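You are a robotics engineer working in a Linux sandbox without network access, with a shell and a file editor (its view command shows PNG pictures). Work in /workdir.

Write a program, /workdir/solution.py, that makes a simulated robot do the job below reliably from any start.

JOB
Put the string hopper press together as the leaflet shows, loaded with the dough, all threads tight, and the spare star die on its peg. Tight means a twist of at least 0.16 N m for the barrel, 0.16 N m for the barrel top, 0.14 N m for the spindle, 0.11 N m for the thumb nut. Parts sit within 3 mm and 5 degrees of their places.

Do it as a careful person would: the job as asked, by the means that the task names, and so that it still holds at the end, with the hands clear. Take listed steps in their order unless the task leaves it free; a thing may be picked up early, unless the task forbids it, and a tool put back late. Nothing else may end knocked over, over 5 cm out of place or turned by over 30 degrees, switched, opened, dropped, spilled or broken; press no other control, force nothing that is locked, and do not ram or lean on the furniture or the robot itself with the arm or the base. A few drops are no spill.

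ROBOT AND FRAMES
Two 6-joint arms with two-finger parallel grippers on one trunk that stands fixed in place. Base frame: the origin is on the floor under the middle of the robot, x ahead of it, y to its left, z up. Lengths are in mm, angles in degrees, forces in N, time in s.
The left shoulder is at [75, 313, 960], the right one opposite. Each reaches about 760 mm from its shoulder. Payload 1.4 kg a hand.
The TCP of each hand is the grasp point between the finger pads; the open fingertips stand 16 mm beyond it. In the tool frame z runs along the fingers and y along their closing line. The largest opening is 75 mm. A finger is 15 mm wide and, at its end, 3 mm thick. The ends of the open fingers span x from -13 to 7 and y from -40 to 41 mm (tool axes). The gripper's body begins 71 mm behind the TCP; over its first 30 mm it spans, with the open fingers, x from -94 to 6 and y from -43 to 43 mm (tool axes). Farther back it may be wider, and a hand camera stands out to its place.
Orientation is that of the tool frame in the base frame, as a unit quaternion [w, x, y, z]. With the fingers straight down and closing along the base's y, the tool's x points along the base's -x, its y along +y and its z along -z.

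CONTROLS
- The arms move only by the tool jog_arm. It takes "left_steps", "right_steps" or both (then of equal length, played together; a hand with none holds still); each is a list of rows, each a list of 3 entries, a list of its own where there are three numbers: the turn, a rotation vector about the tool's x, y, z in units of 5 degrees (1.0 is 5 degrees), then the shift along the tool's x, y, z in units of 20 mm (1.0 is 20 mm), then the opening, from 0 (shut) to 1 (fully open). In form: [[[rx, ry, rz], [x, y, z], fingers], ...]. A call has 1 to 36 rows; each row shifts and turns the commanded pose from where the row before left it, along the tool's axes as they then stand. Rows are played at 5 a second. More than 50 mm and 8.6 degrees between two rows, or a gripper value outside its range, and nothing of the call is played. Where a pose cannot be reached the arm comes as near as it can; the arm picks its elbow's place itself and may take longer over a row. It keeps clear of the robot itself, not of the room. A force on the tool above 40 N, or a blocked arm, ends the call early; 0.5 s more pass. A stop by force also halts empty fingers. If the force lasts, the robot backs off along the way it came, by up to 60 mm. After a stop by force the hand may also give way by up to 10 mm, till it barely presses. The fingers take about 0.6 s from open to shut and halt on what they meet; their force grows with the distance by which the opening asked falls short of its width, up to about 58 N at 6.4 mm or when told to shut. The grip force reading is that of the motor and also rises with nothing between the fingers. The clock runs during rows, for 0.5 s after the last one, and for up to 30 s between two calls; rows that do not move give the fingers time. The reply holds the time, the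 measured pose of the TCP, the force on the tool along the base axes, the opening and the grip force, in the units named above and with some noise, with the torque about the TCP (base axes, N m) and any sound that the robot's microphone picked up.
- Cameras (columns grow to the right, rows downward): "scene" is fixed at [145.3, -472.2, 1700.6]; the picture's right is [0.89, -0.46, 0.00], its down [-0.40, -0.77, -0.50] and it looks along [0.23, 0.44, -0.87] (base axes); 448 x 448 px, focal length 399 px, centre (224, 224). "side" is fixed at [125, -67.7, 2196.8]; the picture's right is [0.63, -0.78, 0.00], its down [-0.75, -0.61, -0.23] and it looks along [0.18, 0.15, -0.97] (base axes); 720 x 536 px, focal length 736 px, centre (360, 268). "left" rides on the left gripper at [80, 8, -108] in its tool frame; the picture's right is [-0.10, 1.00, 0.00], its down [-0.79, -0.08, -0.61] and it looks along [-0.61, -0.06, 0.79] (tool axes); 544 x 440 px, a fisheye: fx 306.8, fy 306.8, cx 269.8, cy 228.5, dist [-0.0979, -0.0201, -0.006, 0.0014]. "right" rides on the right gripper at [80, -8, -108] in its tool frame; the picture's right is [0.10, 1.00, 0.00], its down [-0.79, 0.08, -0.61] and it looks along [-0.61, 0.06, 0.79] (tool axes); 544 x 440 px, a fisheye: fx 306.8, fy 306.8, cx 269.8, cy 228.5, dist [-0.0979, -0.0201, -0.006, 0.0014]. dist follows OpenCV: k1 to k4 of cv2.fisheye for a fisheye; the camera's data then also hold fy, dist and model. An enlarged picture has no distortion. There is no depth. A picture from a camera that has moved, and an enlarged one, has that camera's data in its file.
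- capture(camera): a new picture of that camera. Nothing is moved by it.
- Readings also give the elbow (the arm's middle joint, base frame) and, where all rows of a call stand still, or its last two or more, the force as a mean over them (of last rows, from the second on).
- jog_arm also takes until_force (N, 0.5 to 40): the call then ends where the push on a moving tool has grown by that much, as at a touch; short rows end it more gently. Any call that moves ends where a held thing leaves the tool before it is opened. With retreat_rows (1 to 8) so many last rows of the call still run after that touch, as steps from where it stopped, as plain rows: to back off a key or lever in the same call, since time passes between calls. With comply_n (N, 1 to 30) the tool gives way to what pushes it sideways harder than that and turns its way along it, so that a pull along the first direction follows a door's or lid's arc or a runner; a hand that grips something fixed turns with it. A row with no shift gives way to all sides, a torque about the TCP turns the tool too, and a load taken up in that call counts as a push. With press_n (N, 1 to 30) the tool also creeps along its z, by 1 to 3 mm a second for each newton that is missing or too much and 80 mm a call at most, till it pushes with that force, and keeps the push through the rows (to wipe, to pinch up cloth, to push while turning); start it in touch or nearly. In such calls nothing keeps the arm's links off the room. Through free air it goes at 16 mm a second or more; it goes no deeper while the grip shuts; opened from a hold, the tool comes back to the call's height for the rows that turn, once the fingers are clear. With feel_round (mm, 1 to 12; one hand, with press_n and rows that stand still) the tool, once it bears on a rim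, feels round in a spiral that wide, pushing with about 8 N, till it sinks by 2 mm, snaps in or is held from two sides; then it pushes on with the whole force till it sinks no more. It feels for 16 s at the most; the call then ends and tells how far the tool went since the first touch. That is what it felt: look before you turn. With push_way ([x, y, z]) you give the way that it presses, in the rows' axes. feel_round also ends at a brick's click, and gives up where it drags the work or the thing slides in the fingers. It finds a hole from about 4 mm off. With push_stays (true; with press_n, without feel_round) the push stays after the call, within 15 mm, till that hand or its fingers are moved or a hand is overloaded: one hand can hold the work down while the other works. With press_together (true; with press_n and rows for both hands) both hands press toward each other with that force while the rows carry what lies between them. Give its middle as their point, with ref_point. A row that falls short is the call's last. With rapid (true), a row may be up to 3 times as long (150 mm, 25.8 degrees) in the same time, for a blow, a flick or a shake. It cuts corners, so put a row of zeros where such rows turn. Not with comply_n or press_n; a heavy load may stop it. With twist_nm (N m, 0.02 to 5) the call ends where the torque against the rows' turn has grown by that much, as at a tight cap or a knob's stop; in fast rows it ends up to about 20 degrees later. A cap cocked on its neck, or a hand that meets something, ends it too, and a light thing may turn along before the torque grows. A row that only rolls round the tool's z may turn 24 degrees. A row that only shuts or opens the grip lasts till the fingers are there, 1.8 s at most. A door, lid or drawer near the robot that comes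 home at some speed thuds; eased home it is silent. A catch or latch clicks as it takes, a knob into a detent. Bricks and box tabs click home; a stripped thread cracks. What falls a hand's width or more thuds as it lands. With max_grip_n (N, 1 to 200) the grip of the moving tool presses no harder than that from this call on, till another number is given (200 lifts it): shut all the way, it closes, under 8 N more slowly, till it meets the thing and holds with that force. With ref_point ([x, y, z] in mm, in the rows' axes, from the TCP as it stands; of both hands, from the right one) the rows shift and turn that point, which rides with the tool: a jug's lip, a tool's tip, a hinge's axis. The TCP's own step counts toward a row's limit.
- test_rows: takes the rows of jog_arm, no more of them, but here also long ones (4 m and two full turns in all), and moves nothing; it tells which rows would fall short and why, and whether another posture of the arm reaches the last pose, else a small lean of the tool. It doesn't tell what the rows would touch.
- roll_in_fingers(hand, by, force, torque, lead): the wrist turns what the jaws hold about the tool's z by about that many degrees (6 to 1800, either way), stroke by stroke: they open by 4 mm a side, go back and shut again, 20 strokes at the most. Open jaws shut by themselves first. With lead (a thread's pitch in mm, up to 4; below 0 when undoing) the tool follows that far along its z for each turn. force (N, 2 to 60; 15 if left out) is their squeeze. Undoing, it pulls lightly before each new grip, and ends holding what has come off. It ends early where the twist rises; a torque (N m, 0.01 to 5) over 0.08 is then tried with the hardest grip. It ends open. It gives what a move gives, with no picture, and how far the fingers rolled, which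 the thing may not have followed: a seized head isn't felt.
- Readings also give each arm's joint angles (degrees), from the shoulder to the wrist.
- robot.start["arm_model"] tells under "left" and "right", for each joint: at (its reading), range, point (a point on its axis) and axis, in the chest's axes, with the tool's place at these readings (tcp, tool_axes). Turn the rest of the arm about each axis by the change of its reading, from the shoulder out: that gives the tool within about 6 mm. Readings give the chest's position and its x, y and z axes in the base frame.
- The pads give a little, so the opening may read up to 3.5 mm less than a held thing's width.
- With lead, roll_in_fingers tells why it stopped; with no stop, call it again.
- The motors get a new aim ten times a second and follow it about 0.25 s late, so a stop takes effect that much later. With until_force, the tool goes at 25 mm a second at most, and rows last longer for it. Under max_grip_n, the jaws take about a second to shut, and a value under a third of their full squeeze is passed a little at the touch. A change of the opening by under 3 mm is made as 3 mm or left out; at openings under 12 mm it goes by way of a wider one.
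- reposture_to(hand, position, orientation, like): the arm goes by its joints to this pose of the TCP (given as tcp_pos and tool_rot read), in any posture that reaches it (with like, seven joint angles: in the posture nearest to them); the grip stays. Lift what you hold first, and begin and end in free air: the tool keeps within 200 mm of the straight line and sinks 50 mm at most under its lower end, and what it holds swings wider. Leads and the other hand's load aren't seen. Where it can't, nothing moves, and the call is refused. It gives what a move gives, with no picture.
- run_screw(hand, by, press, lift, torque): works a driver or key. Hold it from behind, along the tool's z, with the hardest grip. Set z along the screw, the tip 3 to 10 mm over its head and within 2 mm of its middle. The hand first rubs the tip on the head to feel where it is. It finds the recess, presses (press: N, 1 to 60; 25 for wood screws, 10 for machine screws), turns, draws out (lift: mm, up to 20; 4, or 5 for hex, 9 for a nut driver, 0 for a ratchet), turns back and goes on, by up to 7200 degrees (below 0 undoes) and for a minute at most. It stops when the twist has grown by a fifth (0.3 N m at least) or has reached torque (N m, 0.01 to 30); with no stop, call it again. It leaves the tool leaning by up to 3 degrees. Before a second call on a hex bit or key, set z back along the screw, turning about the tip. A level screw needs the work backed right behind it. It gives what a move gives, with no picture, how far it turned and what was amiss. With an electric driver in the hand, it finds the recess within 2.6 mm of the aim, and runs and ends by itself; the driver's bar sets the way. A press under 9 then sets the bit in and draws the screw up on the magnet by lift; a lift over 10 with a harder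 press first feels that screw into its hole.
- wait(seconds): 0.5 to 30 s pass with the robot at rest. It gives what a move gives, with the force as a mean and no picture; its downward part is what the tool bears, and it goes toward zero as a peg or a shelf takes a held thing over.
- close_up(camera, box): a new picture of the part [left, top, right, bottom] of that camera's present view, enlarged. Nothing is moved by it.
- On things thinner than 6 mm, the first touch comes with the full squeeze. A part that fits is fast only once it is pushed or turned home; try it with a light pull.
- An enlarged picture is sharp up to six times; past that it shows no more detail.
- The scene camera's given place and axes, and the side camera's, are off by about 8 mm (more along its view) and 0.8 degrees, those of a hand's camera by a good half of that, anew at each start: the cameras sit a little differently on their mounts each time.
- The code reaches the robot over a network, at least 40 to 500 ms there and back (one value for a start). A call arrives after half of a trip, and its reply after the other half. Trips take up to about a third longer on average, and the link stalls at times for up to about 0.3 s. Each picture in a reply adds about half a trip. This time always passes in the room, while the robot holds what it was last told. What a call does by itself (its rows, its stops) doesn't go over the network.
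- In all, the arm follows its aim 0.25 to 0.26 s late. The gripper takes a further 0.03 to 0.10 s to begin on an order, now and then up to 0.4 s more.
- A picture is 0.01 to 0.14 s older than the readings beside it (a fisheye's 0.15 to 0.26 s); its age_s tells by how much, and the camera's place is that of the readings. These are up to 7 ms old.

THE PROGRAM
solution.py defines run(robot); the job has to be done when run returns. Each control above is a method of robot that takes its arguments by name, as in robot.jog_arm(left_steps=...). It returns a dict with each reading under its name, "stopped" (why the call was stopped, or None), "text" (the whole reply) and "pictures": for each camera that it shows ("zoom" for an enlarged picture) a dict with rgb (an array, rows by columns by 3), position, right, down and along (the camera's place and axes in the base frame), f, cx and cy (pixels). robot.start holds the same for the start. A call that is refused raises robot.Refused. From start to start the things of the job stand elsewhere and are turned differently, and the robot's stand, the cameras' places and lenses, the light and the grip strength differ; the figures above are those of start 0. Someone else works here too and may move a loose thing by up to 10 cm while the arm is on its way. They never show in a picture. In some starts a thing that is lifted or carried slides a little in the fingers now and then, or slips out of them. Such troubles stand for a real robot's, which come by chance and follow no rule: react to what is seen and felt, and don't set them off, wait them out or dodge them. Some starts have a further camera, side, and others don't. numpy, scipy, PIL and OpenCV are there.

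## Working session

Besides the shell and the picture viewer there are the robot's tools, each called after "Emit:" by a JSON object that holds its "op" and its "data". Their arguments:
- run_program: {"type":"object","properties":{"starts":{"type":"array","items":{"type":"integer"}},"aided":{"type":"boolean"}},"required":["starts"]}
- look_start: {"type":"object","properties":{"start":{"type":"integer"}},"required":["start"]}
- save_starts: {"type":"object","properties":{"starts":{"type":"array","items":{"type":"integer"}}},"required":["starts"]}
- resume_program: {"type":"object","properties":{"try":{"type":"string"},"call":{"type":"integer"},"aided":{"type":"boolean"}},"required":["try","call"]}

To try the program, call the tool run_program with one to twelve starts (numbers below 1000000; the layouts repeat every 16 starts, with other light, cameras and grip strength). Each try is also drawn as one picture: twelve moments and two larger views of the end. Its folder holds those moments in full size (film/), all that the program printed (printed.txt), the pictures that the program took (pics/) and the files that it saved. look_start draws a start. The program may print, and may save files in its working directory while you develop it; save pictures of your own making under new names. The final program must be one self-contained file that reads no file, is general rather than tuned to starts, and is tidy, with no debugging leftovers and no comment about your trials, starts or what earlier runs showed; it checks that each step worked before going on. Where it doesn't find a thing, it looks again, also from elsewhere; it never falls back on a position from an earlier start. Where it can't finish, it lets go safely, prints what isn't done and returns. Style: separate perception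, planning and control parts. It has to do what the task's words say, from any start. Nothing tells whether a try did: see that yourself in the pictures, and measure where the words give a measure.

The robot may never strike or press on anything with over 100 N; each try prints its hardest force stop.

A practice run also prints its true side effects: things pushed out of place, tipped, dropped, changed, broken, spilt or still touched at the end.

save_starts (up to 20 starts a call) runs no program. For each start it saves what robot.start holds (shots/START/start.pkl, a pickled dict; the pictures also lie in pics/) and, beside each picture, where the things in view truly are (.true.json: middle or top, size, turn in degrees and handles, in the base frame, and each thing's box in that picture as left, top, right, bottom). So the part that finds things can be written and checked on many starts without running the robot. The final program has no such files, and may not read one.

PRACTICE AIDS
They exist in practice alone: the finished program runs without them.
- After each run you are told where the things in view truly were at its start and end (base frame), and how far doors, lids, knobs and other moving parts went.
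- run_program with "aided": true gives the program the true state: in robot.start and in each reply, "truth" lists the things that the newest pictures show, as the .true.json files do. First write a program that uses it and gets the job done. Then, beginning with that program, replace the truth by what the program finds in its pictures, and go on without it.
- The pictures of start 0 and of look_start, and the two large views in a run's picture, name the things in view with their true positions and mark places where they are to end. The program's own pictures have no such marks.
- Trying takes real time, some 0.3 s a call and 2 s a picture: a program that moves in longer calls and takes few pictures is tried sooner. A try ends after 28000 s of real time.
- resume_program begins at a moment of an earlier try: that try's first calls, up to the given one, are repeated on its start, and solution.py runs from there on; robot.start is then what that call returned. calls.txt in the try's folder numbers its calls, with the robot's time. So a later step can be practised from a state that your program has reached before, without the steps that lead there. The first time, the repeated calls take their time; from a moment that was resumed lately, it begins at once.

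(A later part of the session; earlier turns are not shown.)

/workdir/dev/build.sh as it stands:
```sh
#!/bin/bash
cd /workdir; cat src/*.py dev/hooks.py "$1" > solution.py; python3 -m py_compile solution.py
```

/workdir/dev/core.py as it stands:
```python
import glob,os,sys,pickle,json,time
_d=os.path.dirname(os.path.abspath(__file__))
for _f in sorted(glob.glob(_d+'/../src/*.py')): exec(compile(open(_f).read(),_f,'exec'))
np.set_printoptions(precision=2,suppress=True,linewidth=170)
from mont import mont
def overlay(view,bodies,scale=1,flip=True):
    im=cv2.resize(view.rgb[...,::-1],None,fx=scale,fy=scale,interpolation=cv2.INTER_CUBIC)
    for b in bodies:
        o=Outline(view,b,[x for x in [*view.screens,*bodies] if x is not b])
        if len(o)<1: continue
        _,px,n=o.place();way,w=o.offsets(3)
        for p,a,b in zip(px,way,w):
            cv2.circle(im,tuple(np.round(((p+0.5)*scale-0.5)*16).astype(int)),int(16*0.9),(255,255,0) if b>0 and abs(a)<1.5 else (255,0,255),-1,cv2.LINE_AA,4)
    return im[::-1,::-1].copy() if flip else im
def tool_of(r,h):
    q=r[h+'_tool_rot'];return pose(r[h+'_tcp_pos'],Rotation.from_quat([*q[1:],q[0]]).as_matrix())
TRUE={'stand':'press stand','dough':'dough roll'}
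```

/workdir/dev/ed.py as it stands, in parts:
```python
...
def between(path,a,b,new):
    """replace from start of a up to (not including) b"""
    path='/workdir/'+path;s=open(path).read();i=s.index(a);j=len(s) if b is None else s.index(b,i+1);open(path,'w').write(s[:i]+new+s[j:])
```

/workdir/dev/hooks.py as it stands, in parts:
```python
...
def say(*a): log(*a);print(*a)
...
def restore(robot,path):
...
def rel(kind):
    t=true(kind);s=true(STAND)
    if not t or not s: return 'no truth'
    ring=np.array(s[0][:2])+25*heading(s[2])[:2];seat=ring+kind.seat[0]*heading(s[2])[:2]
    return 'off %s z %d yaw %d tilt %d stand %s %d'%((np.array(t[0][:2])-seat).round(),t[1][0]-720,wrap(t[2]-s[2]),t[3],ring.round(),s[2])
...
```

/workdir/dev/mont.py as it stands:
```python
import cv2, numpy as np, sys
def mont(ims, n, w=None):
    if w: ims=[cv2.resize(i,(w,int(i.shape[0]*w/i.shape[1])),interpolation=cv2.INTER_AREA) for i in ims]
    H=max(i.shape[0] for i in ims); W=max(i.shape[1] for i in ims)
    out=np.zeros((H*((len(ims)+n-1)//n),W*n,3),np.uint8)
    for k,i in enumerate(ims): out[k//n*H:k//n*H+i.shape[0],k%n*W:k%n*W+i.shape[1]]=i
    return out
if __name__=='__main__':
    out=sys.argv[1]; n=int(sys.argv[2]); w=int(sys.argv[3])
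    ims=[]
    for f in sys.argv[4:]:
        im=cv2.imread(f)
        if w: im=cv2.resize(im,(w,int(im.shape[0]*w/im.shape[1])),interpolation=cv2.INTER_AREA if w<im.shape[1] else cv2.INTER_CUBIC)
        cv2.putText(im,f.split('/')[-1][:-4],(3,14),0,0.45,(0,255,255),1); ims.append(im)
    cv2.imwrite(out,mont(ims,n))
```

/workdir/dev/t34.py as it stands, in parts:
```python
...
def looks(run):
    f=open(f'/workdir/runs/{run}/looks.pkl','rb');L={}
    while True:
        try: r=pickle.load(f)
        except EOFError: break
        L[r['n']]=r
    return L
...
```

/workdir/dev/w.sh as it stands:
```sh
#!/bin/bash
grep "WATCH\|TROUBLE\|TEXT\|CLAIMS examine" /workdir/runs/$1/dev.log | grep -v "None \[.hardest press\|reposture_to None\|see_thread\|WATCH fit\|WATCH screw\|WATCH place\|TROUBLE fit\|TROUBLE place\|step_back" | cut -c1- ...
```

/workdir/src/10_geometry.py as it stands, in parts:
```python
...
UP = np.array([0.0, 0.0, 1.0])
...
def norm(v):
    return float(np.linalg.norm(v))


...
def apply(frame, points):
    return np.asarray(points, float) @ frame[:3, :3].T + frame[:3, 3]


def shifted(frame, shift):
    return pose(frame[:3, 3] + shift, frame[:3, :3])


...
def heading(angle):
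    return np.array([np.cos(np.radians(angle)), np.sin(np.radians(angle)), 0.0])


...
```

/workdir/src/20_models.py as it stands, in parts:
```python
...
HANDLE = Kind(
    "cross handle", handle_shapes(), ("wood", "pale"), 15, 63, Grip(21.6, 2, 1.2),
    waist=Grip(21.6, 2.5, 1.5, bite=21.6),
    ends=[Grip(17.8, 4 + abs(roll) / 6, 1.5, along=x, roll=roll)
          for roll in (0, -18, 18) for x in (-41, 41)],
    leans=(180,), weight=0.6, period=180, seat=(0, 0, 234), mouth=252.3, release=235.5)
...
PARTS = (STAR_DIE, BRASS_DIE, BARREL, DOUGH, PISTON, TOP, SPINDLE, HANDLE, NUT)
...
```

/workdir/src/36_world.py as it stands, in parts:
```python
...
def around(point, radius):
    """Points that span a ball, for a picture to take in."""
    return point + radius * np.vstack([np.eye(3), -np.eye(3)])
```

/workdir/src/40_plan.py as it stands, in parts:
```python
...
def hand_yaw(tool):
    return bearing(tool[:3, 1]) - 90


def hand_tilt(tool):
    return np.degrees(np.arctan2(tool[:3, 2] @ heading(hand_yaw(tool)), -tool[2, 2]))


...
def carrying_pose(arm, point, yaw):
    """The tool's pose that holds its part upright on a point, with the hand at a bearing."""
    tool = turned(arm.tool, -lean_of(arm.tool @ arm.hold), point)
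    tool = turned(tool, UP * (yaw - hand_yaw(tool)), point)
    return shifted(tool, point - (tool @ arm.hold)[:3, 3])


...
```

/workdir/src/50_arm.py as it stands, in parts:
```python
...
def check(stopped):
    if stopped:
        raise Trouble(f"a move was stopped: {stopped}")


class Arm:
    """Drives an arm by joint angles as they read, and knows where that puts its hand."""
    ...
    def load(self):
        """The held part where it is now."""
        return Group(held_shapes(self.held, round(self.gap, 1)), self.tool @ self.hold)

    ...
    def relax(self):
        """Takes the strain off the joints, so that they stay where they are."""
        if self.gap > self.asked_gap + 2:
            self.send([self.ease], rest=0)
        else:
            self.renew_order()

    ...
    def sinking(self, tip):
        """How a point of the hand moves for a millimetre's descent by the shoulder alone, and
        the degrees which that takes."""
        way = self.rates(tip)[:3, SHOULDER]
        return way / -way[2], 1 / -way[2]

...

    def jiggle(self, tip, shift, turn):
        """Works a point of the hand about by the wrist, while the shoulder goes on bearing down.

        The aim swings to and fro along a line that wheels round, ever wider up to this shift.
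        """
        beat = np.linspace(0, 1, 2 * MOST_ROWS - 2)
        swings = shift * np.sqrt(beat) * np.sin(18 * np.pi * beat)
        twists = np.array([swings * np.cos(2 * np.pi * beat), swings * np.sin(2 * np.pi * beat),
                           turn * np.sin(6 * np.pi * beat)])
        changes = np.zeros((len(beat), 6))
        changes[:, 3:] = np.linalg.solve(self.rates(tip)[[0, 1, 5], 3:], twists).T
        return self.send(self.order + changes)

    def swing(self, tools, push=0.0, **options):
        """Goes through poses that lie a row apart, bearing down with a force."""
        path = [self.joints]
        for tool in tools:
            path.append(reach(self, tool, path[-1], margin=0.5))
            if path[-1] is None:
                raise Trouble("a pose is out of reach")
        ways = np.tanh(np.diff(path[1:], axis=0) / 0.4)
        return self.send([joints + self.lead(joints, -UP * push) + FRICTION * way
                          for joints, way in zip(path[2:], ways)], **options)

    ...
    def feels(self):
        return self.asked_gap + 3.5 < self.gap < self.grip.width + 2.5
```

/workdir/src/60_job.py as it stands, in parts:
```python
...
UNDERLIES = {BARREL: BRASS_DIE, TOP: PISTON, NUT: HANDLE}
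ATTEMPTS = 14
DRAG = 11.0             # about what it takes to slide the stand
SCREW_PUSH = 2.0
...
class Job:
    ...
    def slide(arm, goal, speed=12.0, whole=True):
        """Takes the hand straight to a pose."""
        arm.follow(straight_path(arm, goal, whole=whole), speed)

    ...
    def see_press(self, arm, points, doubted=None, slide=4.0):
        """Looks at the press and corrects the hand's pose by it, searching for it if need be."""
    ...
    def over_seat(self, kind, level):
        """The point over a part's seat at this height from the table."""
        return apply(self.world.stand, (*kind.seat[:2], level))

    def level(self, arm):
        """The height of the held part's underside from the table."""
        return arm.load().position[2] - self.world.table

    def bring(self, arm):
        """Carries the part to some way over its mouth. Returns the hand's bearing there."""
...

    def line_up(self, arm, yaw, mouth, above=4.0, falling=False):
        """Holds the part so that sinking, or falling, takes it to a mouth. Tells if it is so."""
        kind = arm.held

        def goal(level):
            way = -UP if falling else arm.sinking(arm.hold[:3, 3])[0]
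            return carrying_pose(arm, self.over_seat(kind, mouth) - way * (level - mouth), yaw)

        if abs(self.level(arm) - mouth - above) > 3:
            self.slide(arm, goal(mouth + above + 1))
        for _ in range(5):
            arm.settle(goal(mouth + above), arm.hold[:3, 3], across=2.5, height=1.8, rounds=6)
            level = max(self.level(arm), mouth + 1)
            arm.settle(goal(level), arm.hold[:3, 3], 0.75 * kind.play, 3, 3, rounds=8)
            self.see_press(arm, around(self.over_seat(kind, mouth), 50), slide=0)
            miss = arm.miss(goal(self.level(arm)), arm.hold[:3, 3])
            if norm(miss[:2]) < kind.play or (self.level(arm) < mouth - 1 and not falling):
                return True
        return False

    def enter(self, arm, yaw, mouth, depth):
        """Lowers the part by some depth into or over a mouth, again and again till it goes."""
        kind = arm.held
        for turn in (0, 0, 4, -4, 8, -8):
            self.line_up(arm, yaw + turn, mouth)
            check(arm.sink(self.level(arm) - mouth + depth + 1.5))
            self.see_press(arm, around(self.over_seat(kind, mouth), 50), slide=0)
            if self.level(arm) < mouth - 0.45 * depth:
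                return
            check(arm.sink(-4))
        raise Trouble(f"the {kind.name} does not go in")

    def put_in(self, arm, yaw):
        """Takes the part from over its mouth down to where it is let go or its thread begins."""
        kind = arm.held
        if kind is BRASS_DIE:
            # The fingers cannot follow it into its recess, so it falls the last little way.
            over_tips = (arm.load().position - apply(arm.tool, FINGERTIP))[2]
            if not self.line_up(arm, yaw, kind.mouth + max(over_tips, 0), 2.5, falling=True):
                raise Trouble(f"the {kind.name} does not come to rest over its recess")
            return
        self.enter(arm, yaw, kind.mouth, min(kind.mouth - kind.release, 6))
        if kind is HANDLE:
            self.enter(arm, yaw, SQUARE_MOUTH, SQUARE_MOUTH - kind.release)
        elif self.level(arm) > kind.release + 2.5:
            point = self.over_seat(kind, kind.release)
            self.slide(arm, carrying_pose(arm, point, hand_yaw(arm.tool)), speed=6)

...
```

```bash
cd /workdir; grep -E "jiggle|sink<run|TEXT|dir " runs/102_start201/dev.log | cut -c1-230
```

```text
[622] r sink<run t1152 tip [332.7  92.1 968.8] lag [-0.11  1.29  0.28 -0.11 -0.16  0.01] mv [ 0.11  0.82 -0.28  0.1   0.16 -0.01] b [ 0.1 -0.2  0.  -0.  -0.  -0. ] gap 20.8 34.7 f [-1.2 -1.9  0.9] m [-0.02, 0.03, -0.02]
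[624] r jiggle<run t1161 tip [333.6  90.2 964.6] lag [ 0.13  0.56  0.59 -0.93  0.69  0.79] mv [-0.23  0.73 -0.31  0.47 -0.27  0.52] b [ 0.1 -0.2  0.  -0.  -0.  -0. ] gap 20.8 35.0 f [-0.6 -1.2  0.7] m [-0.01, 0.05, 0.11]
[625] r jiggle<run t1169 tip [334.6  90.9 964.8] lag [ 0.07  0.46  0.79 -0.5  -0.16 -0.62] mv [ 0.06  0.11 -0.2  -0.09  0.27  0.11] b [ 0.1 -0.2  0.  -0.  -0.  -0. ] gap 20.8 33.7 f [-0.3  0.2  0.6] m [0.02, -0.1, -0.1]
[626] 0 dir 184 turn 8 amp 5 [241.  236.3] off [1. 1.] z 235 yaw 11 tilt 2 stand [326.  96.] -101
[628] r sink<run t1173 tip [334.4  91.  975.1] lag [-0.03 -0.99  0.83 -0.5  -0.04  0.01] mv [ 0.03 -0.88 -0.82  0.52  0.04 -0.01] b [ 0.1 -0.2  0.  -0.  -0.  -0. ] gap 20.8 33.6 f [4.4 3.9 1. ] m [-0.05, 0.01, 0.02]
[634] r sink<run t1181 tip [335.7  92.5 970. ] lag [-0.01  1.36  0.5  -0.41 -0.13  0.08] mv [ 0.01  1.42 -0.49  0.38  0.13 -0.08] b [ 0.  -0.2  0.3 -0.3 -0.  -0. ] gap 20.8 33.3 f [-2.4 -2.4  1.8] m [0.02, -0.08, 0.02]
[636] r jiggle<run t1190 tip [336.   92.6 970.2] lag [ 0.18  1.06  0.93 -1.17  1.01  0.63] mv [-0.19  0.3  -0.43  0.28 -0.33  0.65] b [ 0.  -0.2  0.3 -0.3 -0.  -0. ] gap 20.8 34.3 f [-5.2 -5.1  0.2] m [-0.03, 0.04, 0.12]
[637] r jiggle<run t1197 tip [335.1  93.2 970.5] lag [ 0.11  1.05  1.01 -0.72  0.24 -0.97] mv [ 0.07  0.   -0.07  0.02 -0.04  0.4 ] b [ 0.  -0.2  0.3 -0.3 -0.  -0. ] gap 20.8 34.0 f [-0.1 -0.7  3. ] m [0.0, -0.01, -0.06]
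[639] r jiggle<run t1206 tip [336.3  92.5 970.7] lag [ 0.09  1.05  1.12 -1.27  0.78  0.43] mv [ 0.02  0.   -0.11  0.08  0.27 -0.2 ] b [ 0.  -0.2  0.3 -0.3 -0.  -0. ] gap 20.8 34.2 f [6.1 5.  8.5] m [-0.1, 0.07, 0.11]
[640] r jiggle<run t1214 tip [335.3  92.9 970.6] lag [ 0.06  1.    1.18 -0.9   0.2  -0.8 ] mv [ 0.03  0.05 -0.05  0.1  -0.23  0.02] b [ 0.  -0.2  0.3 -0.3 -0.  -0. ] gap 20.8 34.1 f [-1.1 -1.6  2.6] m [0.03, -0.04, -0.09]
[641] 1 dir 51 turn 8 amp 9 [242.  242.1 242.2] off [2. 2.] z 241 yaw 10 tilt 2 stand [326.  96.] -101
[648] r sink<run t1223 tip [332.6  92.6 970.1] lag [-0.    1.28  0.66 -0.62 -0.   -0.02] mv [ 0.    0.68 -0.65  0.6   0.    0.02] b [ 0.1 -0.3  0.3 -0.3 -0.   0.1] gap 20.8 33.5 f [-0.6 -1.8  1.9] m [-0.02, 0.0, 0.01]
[650] r jiggle<run t1232 tip [332.2  93.  970.2] lag [-0.09  1.16  0.84 -1.03  0.28  0.24] mv [ 0.09  0.11 -0.18  0.11  0.31  1.  ] b [ 0.1 -0.2  0.3 -0.3 -0.   0.1] gap 20.8 34.6 f [-0.4 -2.7  1.9] m [-0.07, 0.05, 0.08]
[651] r jiggle<run t1239 tip [332.8  93.1 970.3] lag [ 0.05  1.1   0.95 -0.75 -0.02 -0.78] mv [-0.15  0.06 -0.11  0.01 -0.29 -0.24] b [ 0.1 -0.2  0.3 -0.3 -0.   0.1] gap 20.8 33.5 f [0.8 0.8 4.3] m [0.0, -0.06, -0.06]
[653] r jiggle<run t1248 tip [332.5  92.7 970.5] lag [-0.    1.17  0.88 -1.01  0.32  0.14] mv [ 0.06 -0.07  0.07 -0.03  0.26  0.34] b [ 0.1 -0.2  0.3 -0.3 -0.   0.1] gap 20.8 33.6 f [4.2 3.7 7.3] m [-0.13, 0.04, 0.12]
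[654] r jiggle<run t1256 tip [331.1  93.6 970.6] lag [-0.17  1.14  0.98 -0.87 -0.24 -0.68] mv [ 0.17  0.03 -0.1   0.14 -0.05 -0.43] b [ 0.1 -0.2  0.3 -0.3 -0.   0.1] gap 20.8 33.6 f [-0.5 -0.6  2.6] m [-0.16, -0.01, -0.01]
[655] 2 dir 112 turn -1 amp 5 [242.1 242.2 242.2] off [-1.  3.] z 241 yaw 2 tilt 0 stand [326.  96.] -101
[657] r sink<run t1260 tip [332.4  92.9 975.1] lag [ 0.03 -0.97  0.72 -0.57 -0.1   0.01] mv [-0.03 -0.17 -0.72  0.57  0.1  -0.  ] b [ 0.1 -0.2  0.3 -0.3 -0.   0.1] gap 20.8 34.0 f [ 0.9  0.6 -1. ] m [0.01, -0.01, 0.0]
[666] r sink<run t1271 tip [335.2  92.1 969.9] lag [ 0.07  1.62  0.    0.22  0.01 -0.01] mv [-0.07  0.83  0.01 -0.24 -0.01  0.01] b [ 0.1 -0.2  0.4 -0.5 -0.2  0.1] gap 20.8 33.4 f [-3.  -4.7  0.6] m [-0.02, 0.0, -0.02]
[668] r jiggle<run t1279 tip [334.6  92.4 970.5] lag [ 0.02  1.32  0.6  -0.62  0.54  0.24] mv [ 0.06  0.3  -0.58  0.4   0.31  0.9 ] b [ 0.  -0.2  0.4 -0.4 -0.2  0.1] gap 20.8 33.7 f [1.6 1.2 2.9] m [-0.07, 0.04, 0.11]
[669] r jiggle<run t1287 tip [333.9  93.  970.2] lag [ 0.04  1.24  0.63 -0.21  0.09 -0.72] mv [-0.03  0.07 -0.03  0.03 -0.39 -0.18] b [ 0.  -0.2  0.4 -0.4 -0.2  0.1] gap 20.8 33.6 f [-0.2 -0.   3.4] m [-0.01, 0.02, -0.1]
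[671] r jiggle<run t1295 tip [333.   93.1 970.7] lag [-0.02  1.3   0.64 -0.79  1.07  0.32] mv [ 0.06 -0.06 -0.    0.15 -0.13  0.1 ] b [ 0.  -0.2  0.4 -0.4 -0.2  0.1] gap 20.8 33.7 f [2.4 2.2 5.9] m [-0.11, -0.02, 0.1]
[672] r jiggle<run t1303 tip [333.3  92.8 970.6] lag [-0.01  1.3   0.62 -0.36  0.1  -0.9 ] mv [-0.01 -0.    0.01 -0.    0.12  0.08] b [ 0.  -0.2  0.4 -0.4 -0.2  0.1] gap 20.8 33.5 f [-5.4 -5.7 -0.6] m [0.05, -0.08, -0.07]
[673] 3 dir 297 turn -1 amp 9 [242.1 242.2 242.3] off [-0.  3.] z 241 yaw 1 tilt 1 stand [326.  96.] -101
[683] r sink<run t1316 tip [332.6  90.8 970.1] lag [-0.09  1.21  0.73 -0.52 -0.23  0.01] mv [ 0.09  0.99 -0.73  0.5   0.23 -0.  ] b [ 0.  -0.3  0.4 -0.3 -0.1  0.1] gap 20.8 33.7 f [-1.7 -2.6  1.1] m [-0.04, 0.01, 0.0]
[685] r jiggle<run t1324 tip [333.2  90.4 969.7] lag [-0.06  1.21  0.71 -0.8   0.2   0.83] mv [-0.03  0.01  0.03  0.02  0.18  0.41] b [ 0.  -0.3  0.4 -0.3 -0.1  0.1] gap 20.8 32.9 f [1.4 1.2 4.2] m [-0.11, 0.05, 0.11]
[686] r jiggle<run t1332 tip [332.8  90.9 969.8] lag [-0.06  1.16  0.77 -0.54 -0.28 -0.71] mv [ 0.    0.04 -0.06 -0.   -0.14  0.31] b [ 0.  -0.3  0.4 -0.3 -0.1  0.1] gap 20.8 33.6 f [-1.1 -2.2  2.2] m [0.05, 0.0, -0.07]
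[688] TEXT jog_arm stopped in row 16 (right hand): the held thing left the tool; the commanded pose is now the measured one ['stopped in row 16 (right hand): the held thing left the tool; the commanded pose is now the measured one
[688] r jiggle<run t1337 tip [337.7  90.1 969.6] lag [ 0.08  1.1   0.73 -0.08 -1.79 -4.35] mv [-0.13  0.03  0.08 -0.75  2.11  4.88] b [ 0.  -0.2  0.3 -0.3 -0.1  0.1] gap 14.0 0.3 f [-0.3 -0.5 -0.1] m [-0.04, 0.03, 0.0]
[689] r send<jiggle t1338 tip [338.3  91.  969.9] lag [-0.01  0.01 -0.02  0.26 -0.02 -0.01] mv [ 0.01 -0.01  0.02 -0.26  0.02  0.01] b [ 0.  -0.2  0.3 -0.3 -0.1  0.1] gap 14.0 0.1 f [1.6 1.3 1. ] m [0.0, 0.02, 0.0]
```

```bash
cd /workdir; cat > dev/t80.py <<'E'
import sys,pickle,glob
sys.path.insert(0,'/workdir/dev')
from core import *
import numpy as np
name=sys.argv[1] if len(sys.argv)>1 else 'cross handle'
kind={k.name:k for k in PARTS}[name];allr=[]
for d in sorted(glob.glob('runs/101_*')+glob.glob('runs/092_*')):
    f=open(d+'/looks.pkl','rb');rs=[]
    while True:
        try: r=pickle.load(f)
        except Exception: break
        if r['held']!=name: continue
        p=r['tool']@r['hold'];e=p[:2,3]-apply(r['stand'],kind.seat)[:2]
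        t=r['truth'].get(name);s=r['truth'].get('press stand')
        if norm(e)>4 or p[2,3]-720>kind.mouth+8 or not t: continue
        sp=r['truth'].get('barrel') if name in('cross handle','thumb nut') else None
        ring=np.array(s['centre'][:2])+(25+kind.seat[0])*heading(s['yaw'])[:2]
        if sp: ring=np.mean([ring,sp['centre'][:2],r['truth']['spindle']['centre'][:2],r['truth']['barrel top']['centre'][:2]],0)
        err=np.array(t['centre'][:2])-ring-e
        y=hand_yaw(r['tool']);rs.append([err@heading(y)[:2],err@heading(y+90)[:2],t['foot_top_z'][0]-720-(p[2,3]-r['stand'][2,3]),hand_tilt(r['tool'])])
    if rs: print(d[5:],len(rs),np.mean(rs,0).round(1),np.std(rs,0).round(1)[:2]);allr.append(np.mean(rs,0))
print(np.mean(allr,0).round(2),np.std(allr,0).round(2))
E
python3 dev/t80.py; grep -n "def fit_hold" -A26 src/*.py; grep -n "def handle_shapes" -A22 src/20_models.py
```

```text
092_start172 36 [ 0.2  0.  -0.8 20. ] [0.9 0.5]
092_start173 18 [-0.9  0.3  0.3  9.7] [0.2 0.3]
092_start174 49 [ 1.   0.5 -0.9 24.8] [0.4 0.6]
092_start176 21 [ 0.9 -0.3 -1.2 31.4] [0.7 0.7]
092_start177 12 [-0.2 -0.2 -0.6  9.4] [0.4 0.6]
092_start178 20 [-0.4 -0.8 -0.9 29. ] [0.9 1. ]
092_start179 34 [ 0.2 -0.5 -1.1 45.1] [0.4 0.7]
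092_start180 24 [ 0.1  0.2 -0.7 19. ] [0.5 0.5]
092_start181 12 [-0.2 -0.3 -0.  14.4] [0.3 0.4]
092_start182 12 [-0.3 -0.  -1.3 34. ] [0.1 0.4]
092_start183 12 [ 1.2 -0.4 -1.5 24.3] [0.8 0.5]
101_start196 12 [ 0.5  0.5 -1.2 19.2] [0.2 0.3]
101_start197 15 [-0.1  0.8 -1.1 14.1] [0.4 0.7]
101_start198 12 [-1.1 -0.4 -0.3 40. ] [0.5 0.3]
101_start199 75 [-0.1  0.2 -0.6 25.6] [0.8 0.5]
101_start200 28 [ 0.  -0.2 -1.  34.8] [0.4 0.3]
101_start201 129 [ 1.   0.1 -1.4 26.9] [0.5 0.7]
101_start202 12 [ 1.   0.4 -1.3  9. ] [0.5 0.4]
101_start203 12 [-0.3  0.  -0.7 33.6] [0.2 0.3]
101_start211 18 [ 0.  -0.2 -2.8 43.7] [0.6 0.9]
101_start216 150 [ 0.2 -0.6 -0.9 34.5] [0.5 0.7]
101_start219 24 [-1.9  0.  -0.3 33. ] [0.4 0.8]
101_start227 15 [-0.1 -0.2 -0.8 40.1] [0.9 0.3]
[ 0.03 -0.04 -0.92 26.76] [ 0.72  0.38  0.59 10.76]
src/36_world.py:301:def fit_hold(arm, view, obstacles=()):
src/36_world.py-302-    """Finds how the part sits in the fingers, also after it has slid. Tells if it could."""
src/36_world.py-303-    shapes, tip = view.screens.pop().shapes, apply(arm.tool, FINGERTIP)
src/36_world.py-304-
src/36_world.py-305-    def fit(frame, spread, slide, reach):
src/36_world.py-306-        axes = carry_twist(tip, frame[:3, 3]) @ np.kron(np.eye(2), arm.tool[:3, :3])
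src/36_world.py-307-        covariance = axes @ np.diag(np.square(spread)) @ axes.T
src/36_world.py-308-        return fit_edges(view, Group(shapes, frame), covariance, obstacles, slide, reach)
src/36_world.py-309-
src/36_world.py-310-    def merit(seen):
src/36_world.py-311-        return seen.support - 0.004 * norm(difference(seen.pose, expected))
src/36_world.py-312-
src/36_world.py-313-    expected = arm.tool @ arm.first_hold
src/36_world.py-314-    seen = best = fit(expected, (1.5, 1, 1.5, 1, 2, 2), 3, 14)
src/36_world.py-315-    for drop, pivot in SLIPS:
src/36_world.py-316-        if merit(best) < 0.85:
src/36_world.py-317-            start = turned(shifted(expected, -UP * drop), pivot * arm.tool[:3, 1], tip)
src/36_world.py-318-            best = max(best, fit(start, (4, 1.5, 4, 1.5, 5, 2), 6, 20), key=merit)
src/36_world.py-319-    if merit(best) > merit(seen) + 0.05:
src/36_world.py-320-        seen = fit(best.pose, (4, 1.5, 4, 1.5, 5, 2), 0, 10)
src/36_world.py-321-        arm.first_hold = inverse(arm.tool) @ seen.pose
src/36_world.py-322-    if seen.support > 0.45:
src/36_world.py-323-        arm.hold = inverse(arm.tool) @ seen.pose
src/36_world.py-324-    arm.place_view(view)
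src/36_world.py-325-    return seen.support > 0.45
src/36_world.py-326-
src/36_world.py-327-
86:def handle_shapes():
87-    shapes = [box((-11, 11), (-10.8, 10.8), (0, 7.7))]
88-    shapes += [Lines(slab(0, 0, z, 9.9, 9.9, 0)) for z in (0, 7.7)]
89-    rounding = [(3.9 * (1 - np.sin(a)), 3.9 * (1 - np.cos(a))) for a in np.radians((0, 30, 60, 90))]
90-    for side in (-1, 1):
91-        wood = [c for rise, cut in rounding for z in (rise, 15 - rise)
92-                for c in slab(41 * side, 0, z, 42 - 2 * cut, 17.8 - 2 * cut, 3.9 - cut, 3)]
93-        shapes += [Block(wood, crease=89), box((11 * side, 20 * side), (-7, 7), (1.2, 6.7))]
94-    return shapes
95-
96-
97-STAND = Kind(
98-    "stand", stand_shapes(), ("red", "brass"), RING_TOP, 130, Grip(RING_WIDTH, 76.5, squeeze=50),
99-    period=360, rest=0)
100-STAR_DIE = Kind(
101-    "star die", [disc(23.5, 0, 3)], ("pale",), 3, 23.5, Grip(47, -2.5, 1.5, 20, floor=-10),
102-    leans=(22,), weight=0.3, rest=14, pierced=True, seat=(PEG_X, 0, 19.8), mouth=29.9, release=21)
103-BRASS_DIE = Kind(
104-    "brass die", [disc(23.5, 0.45, 2.55)], ("brass",), 3, 23.5, Grip(47, -1.3, 1, 20, floor=-10),
105-    leans=(22,), tilt=0, weight=0.3, rest=14, seat=(0, 0, 79), mouth=82, release=82, rocking=1.8)
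106-BARREL = Kind(
107-    "barrel",
108-    [Turned([(27.5, 0), (30.55, 0), (30.55, 15.1), (26.5, 18.4), (26.5, 80.8), (25.2, 82),
```

```bash
cd /workdir; python3 - <<'E'
import sys
sys.path.insert(0,'/workdir/dev'); from ed import *
between('src/50_arm.py','    def jiggle(self','    def swing(self','')
sub('src/60_job.py','''    def line_up(self, arm, yaw, mouth, above=4.0, falling=False):
        """Holds the part so that sinking, or falling, takes it to a mouth. Tells if it is so."""
        kind = arm.held

        def goal(level):
            way = -UP if falling else arm.sinking(arm.hold[:3, 3])[0]
            return carrying_pose(arm, self.over_seat(kind, mouth) - way * (level - mouth), yaw)
''','''    def line_up(self, arm, yaw, mouth, ahead=0.0, above=4.0, falling=False):
        """Holds the part so that sinking, or falling, takes it to a mouth. Tells if it is so."""
        kind = arm.held

        def goal(level):
            way = -UP if falling else arm.sinking(arm.hold[:3, 3])[0]
            point = self.over_seat(kind, mouth) + ahead * heading(yaw)
            return carrying_pose(arm, point - way * (level - mouth), yaw)
''')
sub('src/60_job.py','''        for turn in (0, 0, 4, -4, 8, -8):
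            self.line_up(arm, yaw + turn, mouth)
''','''        for turn, ahead in PROBES:
            self.line_up(arm, yaw + turn, mouth, ahead)
''')
sub('src/60_job.py','max(over_tips, 0), 2.5, falling=True)','max(over_tips, 0), 0, 2.5, falling=True)')
sub('src/60_job.py','''ATTEMPTS = 14
''','''# How a part is offered to a mouth, try after try: the hand's turn, and its shift along the line
# of sight, in which the camera judges worst.
PROBES = ((0, 0), (0, -1), (0, 1), (5, 0), (-5, 0), (2, -2), (-2, 2))
ATTEMPTS = 14
''')
E
grep -n "def swing" -B8 src/50_arm.py
cat > dev/x74.py <<'E'
N=[0];_sink=Arm.sink
def sink(s,d):
    N[0]+=d>0;return _sink(s,d)
Arm.sink=sink
@guarded
def run(robot):
    job=restore(robot,'/workdir/runs/101_start201/cp0605_take_handle.pkl');arm=job.working;kind=HANDLE
    out=[]
    for i in range(8):
        N[0]=0
        try:
            job.world.tried.clear()
            if i==0: yaw=job.bring(arm)
            job.put_in(arm,yaw);ok=True
        except Trouble as t: ok=str(t)
        say(i,ok,N[0],rel(kind))
        if not arm.feels(): break
        arm.relax()
        for _ in range(4):
            if job.level(arm)<kind.mouth+1.5: check(arm.sink(max(job.level(arm)-kind.mouth-5,-10)));job.see_press(arm,around(job.over_seat(kind,240),50),slide=0)
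        job.slide(arm,shifted(arm.tool,UP*12))
E
dev/build.sh dev/x74.py
```

```text
276-
277-    def sink(self, depth):
278-        """Lowers the hand by the shoulder alone: the other joints stick, so it stays in line."""
279-        turn = depth * self.sinking(FINGERTIP)[1]
280-        first, last = self.ease, self.ease
281-        last[SHOULDER] += turn + np.sign(turn) * FRICTION[SHOULDER]
282-        return self.send(np.linspace(first, last, 2 + int(norm(last - first) / 0.25)))
283-
284:    def swing(self, tools, push=0.0, **options):
```

Emit:
{"op": "resume_program", "data": {"try": "101_start201", "call": 605, "aided": true}}

```text
start 201: the program ran to its end; ended at 2097 s after 788 calls; force stops 0; side effects: press handle is still touched; picture: runs/103_start201/film.png
truly, at the start (base frame, mm): press stand middle [520.0, 152.0, 761.0], turned -103.0 degrees; brass die middle [368.0, 375.0, 735.0], turned -85.0 degrees; star die middle [359.0, 480.0, 735.0], turned -85.0 degrees; dough roll middle [496.0, 453.0, 751.0], turned 43.0 degrees; piston middle [335.0, -72.0, 736.0], turned -81.0 degrees; cross handle middle [417.0, -111.0, 731.0], turned -81.0 degrees; barrel middle [489.0, -49.0, 765.0], turned -81.0 degrees; barrel top middle [456.0, 348.0, 742.0], turned -107.0 degrees; spindle middle [504.0, -153.0, 769.0], turned -81.0 degrees; thumb nut middle [351.0, -176.0, 736.0], turned -81.0 degrees; parts tray middle [427.0, 441.0, 727.0], turned -85.0 degrees; parts tray middle [418.0, -121.0, 733.0], turned -81.0 degrees
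truly, at the end (base frame, mm): press stand middle [331.0, 121.0, 761.0], turned -101.0 degrees; star die middle [343.0, 184.0, 741.0], turned -77.0 degrees; cross handle middle [324.0, 93.0, 998.0], turned -96.0 degrees; barrel middle [326.0, 96.0, 831.0], turned 4.0 degrees; barrel top middle [326.0, 96.0, 880.0], turned -91.0 degrees; spindle middle [326.0, 96.0, 927.0], turned -8.0 degrees; thumb nut middle [351.0, -176.0, 736.0], turned -81.0 degrees; parts tray middle [427.0, 441.0, 727.0], turned -85.0 degrees; parts tray middle [418.0, -121.0, 733.0], turned -81.0 degrees; yellow t-shirt middle [482.0, 750.0, 742.0], its own corners (two of the hem, then the upper outer ends) [[431.0, 727.0, 723.0], [486.0, 756.0, 722.0], [514.0, 688.0, 721.0], [438.0, 865.0, 721.0]], the middle of its top edge [527.0, 785.0, 722.0], 22% lying open
0 True 7 off [-0. -0.] z 237 yaw 6 tilt 0 stand [326.  96.] -101
1 True 3 off [-0. -0.] z 234 yaw 5 tilt 1 stand [326.  96.] -101
2 True 7 off [-0. -0.] z 236 yaw 6 tilt 0 stand [326.  96.] -101
3 True 2 off [-0. -0.] z 236 yaw 5 tilt 1 stand [326.  96.] -101
4 True 7 off [-0. -0.] z 237 yaw 6 tilt 0 stand [326.  96.] -101
5 the cross handle does not go in 8 off [1. 2.] z 247 yaw 3 tilt 2 stand [326.  96.] -101
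6 the cross handle does not go in 8 off [1. 1.] z 244 yaw 4 tilt 2 stand [326.  96.] -101
7 True 2 off [-0. -0.] z 234 yaw 5 tilt 1 stand [326.  96.] -101
```

```bash
cd /workdir; grep -E "sink<|^\[[0-9]+\] [0-9] " runs/103_start201/dev.log | grep -E "sink|True|does" | cut -c1-75 | head -120; python3 - <<'E'
import sys,pickle
sys.path.insert(0,'/workdir/dev')
from core import *
f=open('runs/103_start201/looks.pkl','rb');o=[]
while True:
    try: r=pickle.load(f)
    except Exception: break
    p=r['tool']@r['hold'];e=p[:3,3]-r['stand'][:3,3];t=r['truth']['cross handle']
    if 240<e[2]<243.5: o.append((r['n'],e.round(1),np.array(t['centre'][:2])-(326,96),t['foot_top_z'][0]-720,r['hold'][:3,3].round(1),r['stand'][:3,3].round(1)))
for x in o[::3][:40]: print(*x)
E
```

```text
[623] r sink<sink t1153 tip [334.3  93.1 969.9] lag [-0.07  0.64  0.51 -0.3
[648] r sink<sink t1180 tip [333.1  91.4 963.2] lag [-0.06  1.34  0.19 -0.3
[650] r sink<sink t1184 tip [333.2  91.2 965. ] lag [-0.01 -1.05  0.08 -0.1
[659] r sink<sink t1196 tip [332.8  91.  964. ] lag [-0.14  1.67 -0.16 -0.0
[661] r sink<sink t1199 tip [332.7  90.7 970.7] lag [ 0.05 -0.09 -0.47  0.3
[669] r sink<sink t1209 tip [334.   92.6 965.4] lag [-0.03  1.67  0.08 -0.1
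[671] r sink<sink t1212 tip [333.7  92.3 968.2] lag [-0.01 -0.85  0.09 -0.2
[679] r sink<sink t1222 tip [333.7  91.3 963.6] lag [-0.02  1.39  0.24 -0.4
[681] r sink<sink t1225 tip [333.8  90.9 966.6] lag [ 0.03 -1.13  0.4  -0.4
[718] r sink<sink t1266 tip [333.   92.  964.2] lag [-0.07  1.62 -0.05 -0.2
[720] r sink<sink t1269 tip [333.5  91.3 966.7] lag [ 0.06 -0.86  0.01 -0.0
[724] r sink<sink t1274 tip [333.   91.1 962.2] lag [-0.09  1.22  0.1  -0.1
[725] 0 True 7 off [-0. -0.] z 237 yaw 6 tilt 0 stand [326.  96.] -101
[727] r sink<sink t1279 tip [332.8  91.1 970.9] lag [ 0.08 -1.04  0.3  -0.2
[729] r sink<sink t1283 tip [333.2  90.4 978.4] lag [ 0.1  -1.34  0.51 -0.4
[740] r sink<sink t1297 tip [333.8  92.4 971.4] lag [-0.07  1.1   0.11 -0.2
[750] r sink<sink t1309 tip [332.6  92.  964.5] lag [-0.05  1.47  0.19 -0.3
[752] r sink<sink t1312 tip [333.2  90.8 968. ] lag [ 0.13 -0.72  0.01 -0.1
[754] r sink<sink t1316 tip [333.1  90.8 958.7] lag [-0.03  0.91 -0.17  0.1
[755] 1 True 3 off [-0. -0.] z 234 yaw 5 tilt 1 stand [326.  96.] -101
[757] r sink<sink t1320 tip [333.4  90.7 966.1] lag [ 0.07 -1.16  0.19 -0.2
[759] r sink<sink t1324 tip [333.1  90.5 973.1] lag [ 0.01 -1.18  0.12 -0.1
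[761] r sink<sink t1327 tip [332.3  89.2 978.3] lag [ 0.02 -1.1   0.07 -0.3
[787] r sink<sink t1357 tip [332.4  92.5 973. ] lag [-0.06  1.52 -0.3   0.1
[802] r sink<sink t1375 tip [333.4  91.8 964.6] lag [ 0.01  1.8  -0.42  0.2
[804] r sink<sink t1378 tip [333.3  90.9 968.4] lag [ 0.05 -0.44 -0.43  0.3
[806] r sink<sink t1381 tip [333.7  90.9 963.2] lag [ 0.01  1.49 -0.23  0.2
[808] r sink<sink t1384 tip [333.7  92.1 968. ] lag [-0.07 -0.8   0.33 -0.0
[819] r sink<sink t1397 tip [333.3  92.6 965.4] lag [ 0.02  1.82 -0.2   0.1
[821] r sink<sink t1400 tip [333.1  92.  971.2] lag [ 0.08 -0.3  -0.39  0.2
[831] r sink<sink t1413 tip [333.3  90.1 964. ] lag [ 0.11  1.53  0.01 -0.1
[833] r sink<sink t1416 tip [333.9  89.9 967.5] lag [ 0.06 -0.76 -0.04  0.1
[844] r sink<sink t1430 tip [333.6  91.2 965.5] lag [-0.07  1.7  -0.12  0.2
[846] r sink<sink t1433 tip [334.8  91.  969.4] lag [ 0.1  -0.71  0.02  0.1
[853] r sink<sink t1442 tip [333.2  89.5 960.8] lag [-0.04  1.19 -0.23  0.2
[854] 2 True 7 off [-0. -0.] z 236 yaw 6 tilt 0 stand [326.  96.] -101
[856] r sink<sink t1447 tip [333.2  89.1 972.6] lag [ 0.12 -0.64  0.16 -0.2
[858] r sink<sink t1450 tip [333.9  88.5 982.6] lag [ 0.11 -0.85  0.41 -0.2
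[867] r sink<sink t1462 tip [333.3  90.6 971. ] lag [ 0.04  1.2  -0.29  0.1
[876] r sink<sink t1473 tip [332.9  89.9 961.4] lag [-0.01  1.19 -0.11 -0.1
[877] 3 True 2 off [-0. -0.] z 236 yaw 5 tilt 1 stand [326.  96.] -101
[879] r sink<sink t1478 tip [332.2  88.1 969.2] lag [ 0.06 -0.88  0.02 -0.3
[881] r sink<sink t1481 tip [331.2  88.1 978.7] lag [-0.05 -1.02  0.4  -0.3
[893] r sink<sink t1496 tip [333.5  90.6 971.9] lag [-0.    0.97  0.28 -0.2
[910] r sink<sink t1515 tip [333.5  91.  965.7] lag [-0.08  1.63  0.01 -0.0
[912] r sink<sink t1518 tip [334.3  90.8 969. ] lag [ 0.04 -0.79  0.06  0. 
[921] r sink<sink t1530 tip [333.   90.3 965. ] lag [-0.02  1.83 -0.41  0.4
[923] r sink<sink t1533 tip [333.9  90.8 970.5] lag [ 0.1  -0.66  0.11  0.1
[927] r sink<sink t1539 tip [334.4  91.3 966.3] lag [ 0.01  1.33  0.61 -0.4
[929] r sink<sink t1542 tip [334.8  91.2 970.3] lag [ 0.12 -0.76  0.09 -0.0
[938] r sink<sink t1553 tip [334.1  90.1 965.5] lag [-0.    1.66 -0.11  0.1
[940] r sink<sink t1556 tip [334.7  90.3 969.6] lag [ 0.09 -0.67 -0.05  0.1
[952] r sink<sink t1571 tip [333.   91.5 965.9] lag [-0.08  1.69 -0.09  0.1
[954] r sink<sink t1574 tip [333.7  91.  969.8] lag [ 0.09 -0.79  0.16 -0.2
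[963] r sink<sink t1585 tip [333.5  89.3 961.6] lag [ 0.02  1.1   0.12 -0.0
[964] 4 True 7 off [-0. -0.] z 237 yaw 6 tilt 0 stand [326.  96.] -101
[966] r sink<sink t1590 tip [333.4  89.2 972. ] lag [ 0.09 -0.97  0.28 -0.1
[968] r sink<sink t1593 tip [333.3  88.6 984.6] lag [ 0.13 -0.43  0.1  -0.0
[979] r sink<sink t1608 tip [332.4  89.4 972.4] lag [-0.02  1.16  0.06 -0.2
[988] r sink<sink t1618 tip [333.5  89.  964.9] lag [ 0.08  1.56 -0.07 -0.0
[990] r sink<sink t1621 tip [333.9  88.4 969.4] lag [ 0.17 -0.75  0.21 -0.2
[997] r sink<sink t1631 tip [333.4  89.5 964.4] lag [-0.04  1.18  0.45 -0.3
[999] r sink<sink t1634 tip [333.8  88.9 968.3] lag [ 0.1  -0.93  0.45 -0.3
[1008] r sink<sink t1645 tip [332.7  90.1 965.2] lag [-0.01  1.39  0.4  -0.
[1010] r sink<sink t1648 tip [333.1  89.9 968.5] lag [ 0.08 -0.94  0.24 -0.
[1033] r sink<sink t1675 tip [333.7  89.4 964.9] lag [ 0.07  0.95  1.01 -1.
[1035] r sink<sink t1678 tip [334.5  88.8 967.9] lag [ 0.15 -1.04  0.31 -0.
[1048] r sink<sink t1694 tip [333.3  89.6 965.3] lag [ 0.05  1.68 -0.18  0.
[1050] r sink<sink t1697 tip [334.1  88.9 968. ] lag [ 0.17 -0.68 -0.27  0.
[1087] r sink<sink t1736 tip [333.5  88.3 965. ] lag [-0.05  1.6  -0.02  0.
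[1089] r sink<sink t1740 tip [333.   87.4 967.9] lag [ 0.02 -0.88  0.08 -0.
[1142] r sink<sink t1798 tip [335.1  90.7 966.5] lag [ 0.15  1.73 -0.06  0.
[1144] r sink<sink t1802 tip [334.8  90.1 974.2] lag [ 0.11 -0.44  0.36 -0.
[1144] 5 the cross handle does not go in 8 off [1. 2.] z 247 yaw 3 tilt 2 s
[1146] r sink<sink t1805 tip [335.7  89.9 982.7] lag [ 0.14 -0.71  0.09  0.
[1157] r sink<sink t1820 tip [334.4  90.5 970.2] lag [ 0.03  0.75  0.2  -0.
[1172] r sink<sink t1837 tip [334.9  88.9 966.2] lag [ 0.16  1.55  0.15 -0.
[1174] r sink<sink t1840 tip [335.6  88.7 973.2] lag [ 0.14 -0.69  0.62 -0.
[1180] r sink<sink t1849 tip [333.9  88.9 965.2] lag [ 0.01  1.4   0.23 -0.
[1182] r sink<sink t1852 tip [334.   87.9 967.6] lag [ 0.14 -0.91  0.06 -0.
[1191] r sink<sink t1863 tip [335.2  89.7 966.5] lag [ 0.14  1.6   0.17 -0.
[1193] r sink<sink t1866 tip [335.9  89.6 972.3] lag [ 0.13 -0.74  0.47 -0.
[1214] r sink<sink t1890 tip [333.9  90.2 966. ] lag [ 0.01  1.58  0.18 -0.
[1216] r sink<sink t1893 tip [335.   90.5 969.4] lag [ 0.1  -0.75 -0.14  0.
[1253] r sink<sink t1933 tip [333.7  88.6 964. ] lag [ 0.04  1.48 -0.18  0.
[1255] r sink<sink t1936 tip [333.2  88.4 966. ] lag [-0.02 -0.85 -0.11  0.
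[1291] r sink<sink t1976 tip [333.8  86.8 966.1] lag [-0.04  1.73 -0.09 -0.
[1293] r sink<sink t1979 tip [334.3  86.3 969.9] lag [ 0.08 -0.76  0.08 -0.
[1360] r sink<sink t2052 tip [334.9  90.5 966.1] lag [ 0.03  1.85 -0.3   0.
[1362] r sink<sink t2055 tip [334.7  89.6 971.2] lag [ 0.11 -0.23 -0.55  0.
[1362] 6 the cross handle does not go in 8 off [1. 1.] z 244 yaw 4 tilt 2 s
[1364] r sink<sink t2059 tip [334.9  88.9 979.1] lag [ 0.16 -0.54 -0.37  0.
[1376] r sink<sink t2075 tip [334.6  88.5 972. ] lag [ 0.17  1.21 -0.2   0.
[1386] r sink<sink t2087 tip [333.   88.7 959.7] lag [-0.04  0.91 -0.09 -0.
[1387] 7 True 2 off [-0. -0.] z 234 yaw 5 tilt 1 stand [326.  96.] -101
[1389] r sink<sink t2091 tip [332.3  87.6 968.5] lag [ 0.16 -0.85  0.07 -0.
[1391] r sink<sink t2095 tip [332.   86.  978.4] lag [ 0.12 -0.87  0.28 -0.
649 [ -0.8  -0.8 240. ] [0. 0.] 239.0 [ 2.   0.  20.1] [333.9  92.7 718.8]
660 [ -1.1  -1.2 240.8] [0. 0.] 240.0 [ 2.  -0.  20.1] [333.9  92.6 718.9]
670 [  0.2   0.6 242.1] [1. 2.] 240.0 [ 2.   0.  20.2] [333.8  92.6 718.9]
680 [  0.3  -0.2 240.2] [0. 0.] 240.0 [ 1.7 -0.  20.7] [333.7  92.8 719.1]
719 [ -0.2  -0.5 240.9] [0. 1.] 240.0 [ 2.  0. 20.] [333.6  92.8 719.2]
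751 [ -0.6  -0.4 240.9] [0. 1.] 239.0 [ 2.   0.  20.1] [333.4  92.8 719.3]
758 [ -0.1  -1.6 242.3] [0. 0.] 240.0 [ 2.  0. 20.] [333.4  92.9 719.4]
803 [ -0.4  -0.7 240.9] [0. 1.] 239.0 [ 2.  0. 20.] [333.5  92.5 719.5]
820 [  0.2   1.4 241.9] [0. 2.] 240.0 [ 2.  0. 20.] [333.   91.7 719.5]
832 [  0.2  -1.1 240.4] [0. 0.] 239.0 [ 1.9 -0.  20.1] [333.1  91.7 719.6]
845 [  0.9   0.  241.5] [1. 1.] 240.0 [ 2.  0. 20.] [333.1  91.6 719.7]
911 [  0.8   0.1 241.5] [1. 1.] 240.0 [ 1.9 -0.  20. ] [333.2  91.3 720.1]
922 [ -0.3  -0.3 241. ] [0. 1.] 239.0 [ 1.9  0.  20. ] [333.2  91.3 720. ]
928 [  0.9   0.8 242.2] [1. 2.] 240.0 [ 1.9 -0.  20. ] [333.2  91.2 720.1]
939 [  0.8  -0.4 241.4] [1. 1.] 240.0 [ 1.9 -0.  20. ] [333.2  91.3 720.1]
953 [  0.3   1.  241.9] [1. 2.] 240.0 [ 1.9  0.  19.9] [333.2  91.3 720.2]
989 [  0.3  -1.7 240.7] [ 1. -1.] 239.0 [ 1.9 -0.  19.8] [333.3  91.1 720.4]
1009 [ -0.7  -0.3 240.9] [0. 1.] 240.0 [ 1.9  0.  19.8] [333.3  91.  720.3]
1034 [  0.3  -1.  240.5] [0. 0.] 239.0 [ 1.8 -0.1 19.9] [333.3  91.  720.4]
1049 [ -0.1  -0.7 241. ] [1. 0.] 239.0 [ 1.8 -0.  19.8] [333.4  90.9 720.4]
1088 [  0.1  -2.  240.5] [ 0. -1.] 239.0 [ 1.9 -0.  19.9] [333.3  90.9 720.4]
1143 [  1.8   0.4 242. ] [1. 2.] 240.0 [ 1.9  0.  19.8] [333.3  90.9 720.5]
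1173 [  1.4  -1.1 241.6] [2. 0.] 240.0 [ 1.9 -0.  19.8] [333.4  90.6 720.6]
1181 [  0.4  -1.2 240.6] [1. 0.] 239.0 [ 1.9  0.  19.9] [333.4  90.7 720.6]
1192 [  1.7  -0.3 242. ] [2. 1.] 240.0 [ 1.9  0.  19.8] [333.4  90.6 720.5]
1215 [  0.5   0.3 241.4] [1. 1.] 240.0 [ 1.8 -0.1 20. ] [333.4  90.6 720.6]
1292 [  0.2  -2.8 241.5] [ 1. -2.] 240.0 [ 1.9 -0.  19.9] [333.6  90.2 720.6]
1361 [  1.4   0.9 241.5] [1. 2.] 240.0 [ 1.9 -0.  19.8] [333.6  90.2 720.6]
```

```bash
cd /workdir; python3 - <<'E'
import sys
sys.path.insert(0,'/workdir/dev'); from ed import *
sub('src/60_job.py','((0, 0), (0, -1), (0, 1), (5, 0), (-5, 0), (2, -2), (-2, 2))','((0, 0), (0, -1), (0, 1), (2, -1.8), (-2, 1.8), (6, 0), (-6, 0))')
E
cat src/*.py > solution.py; dev/w.sh 101_start211 170 | sed -n 8,40p
```

```text
[95] WATCH confirm star die est z 19.8 off [-0.  1.] z 20 yaw -92 tilt 0 stand [479.   6.] -43 
[105] WATCH take brass die  off [ 16. 257.] z 29 yaw -43 tilt 1 stand [479.   6.] -43 
[108] WATCH bring brass die  off [-1.  1.] z 95 yaw -73 tilt 0 stand [479.   6.] -43 -31.644955923313393
[122] WATCH put_in brass die  off [-0.  0.] z 85 yaw -73 tilt 1 stand [479.   6.] -43 
[125] WATCH confirm brass die est z 79.0 off [-0.  0.] z 79 yaw -73 tilt 0 stand [479.   6.] -43 
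[139] WATCH take barrel  off [ 103. -164.] z 4 yaw -45 tilt 0 stand [479.   6.] -43 
[142] WATCH bring barrel  off [ 2. -7.] z 82 yaw 5 tilt 1 stand [479.   6.] -43 67.17308090147888
[212] TROUBLE put_in barrel the barrel is not to be seen in the hand ([477.0, -7.0, 843.0], [802.0, 885.0], -36.0, 1)
[218] TROUBLE bring barrel the stand is not to be seen ([475.0, -11.0, 844.0], [801.0, 886.0], -7.0, 2)
[244] WATCH put_back barrel  off [  96. -163.] z 4 yaw -43 tilt 0 stand [479.   6.] -43 
[253] TROUBLE confirm brass die the brass die is not in its seat ([480.0, 7.0, 800.0], [799.0, 802.0], -115.0, 0)
[280] WATCH nudge_die None  None 
[281] WATCH confirm brass die est z 79.0 off [1. 1.] z 79 yaw -72 tilt 0 stand [479.   6.] -43 
[296] WATCH take barrel  off [  94. -164.] z 21 yaw -43 tilt 1 stand [479.   6.] -43 
[299] WATCH bring barrel  off [5. 1.] z 108 yaw -3 tilt 2 stand [479.   6.] -43 86.9251993336911
[311] WATCH put_in barrel  off [ 1. -1.] z 78 yaw -3 tilt 1 stand [479.   6.] -43 
[313] WATCH start_thread barrel  off [1. 0.] z 76 yaw -115 tilt 0 stand [479.   6.] -43 0.6377485851620447
[375] WATCH tighten barrel est z 70.2 off [1. 0.] z 71 yaw -136 tilt 0 stand [479.   6.] -43 False
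[407] WATCH tighten barrel est z 70.2 off [1. 0.] z 71 yaw 111 tilt 0 stand [479.   6.] -43 False
[443] WATCH tighten barrel est z 70.2 off [1. 0.] z 70 yaw 2 tilt 0 stand [479.   6.] -43 False
[453] WATCH tighten barrel est z 68.4 off [1. 0.] z 70 yaw -4 tilt 0 stand [479.   6.] -43 True
[457] WATCH confirm barrel est z 70.0 off [1. 0.] z 70 yaw -4 tilt 0 stand [479.   6.] -43 
[468] WATCH take dough  off [ 84. 274.] z 19 yaw -37 tilt 0 stand [479.   6.] -43 
[471] WATCH bring dough  off [-1.  5.] z 163 yaw -69 tilt 1 stand [479.   6.] -43 -31.731771410208164
[489] WATCH put_in dough  off [1. 1.] z 117 yaw -70 tilt 2 stand [479.   6.] -43 
[492] WATCH confirm dough est z 82.0 off [3. 0.] z 82 yaw -70 tilt 0 stand [479.   6.] -43 
[508] WATCH take piston  off [ -44. -170.] z 20 yaw -45 tilt 0 stand [479.   6.] -43 
[511] WATCH bring piston  off [4. 1.] z 180 yaw -29 tilt 1 stand [479.   6.] -43 37.00671395071215
[528] WATCH put_in piston  off [1. 1.] z 136 yaw -29 tilt 1 stand [479.   6.] -43 
[531] WATCH confirm piston est z 136.0 off [1. 0.] z 136 yaw -29 tilt 0 stand [479.   6.] -43 
[543] WATCH take barrel top  off [167. 290.] z 8 yaw 1 tilt 1 stand [479.   6.] -43 
[546] WATCH bring barrel top  off [-4. -2.] z 159 yaw 6 tilt 1 stand [479.   6.] -43 8.16880381605251
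[574] WATCH put_in barrel top  off [-0.  0.] z 149 yaw 7 tilt 1 stand [479.   6.] -43 
```

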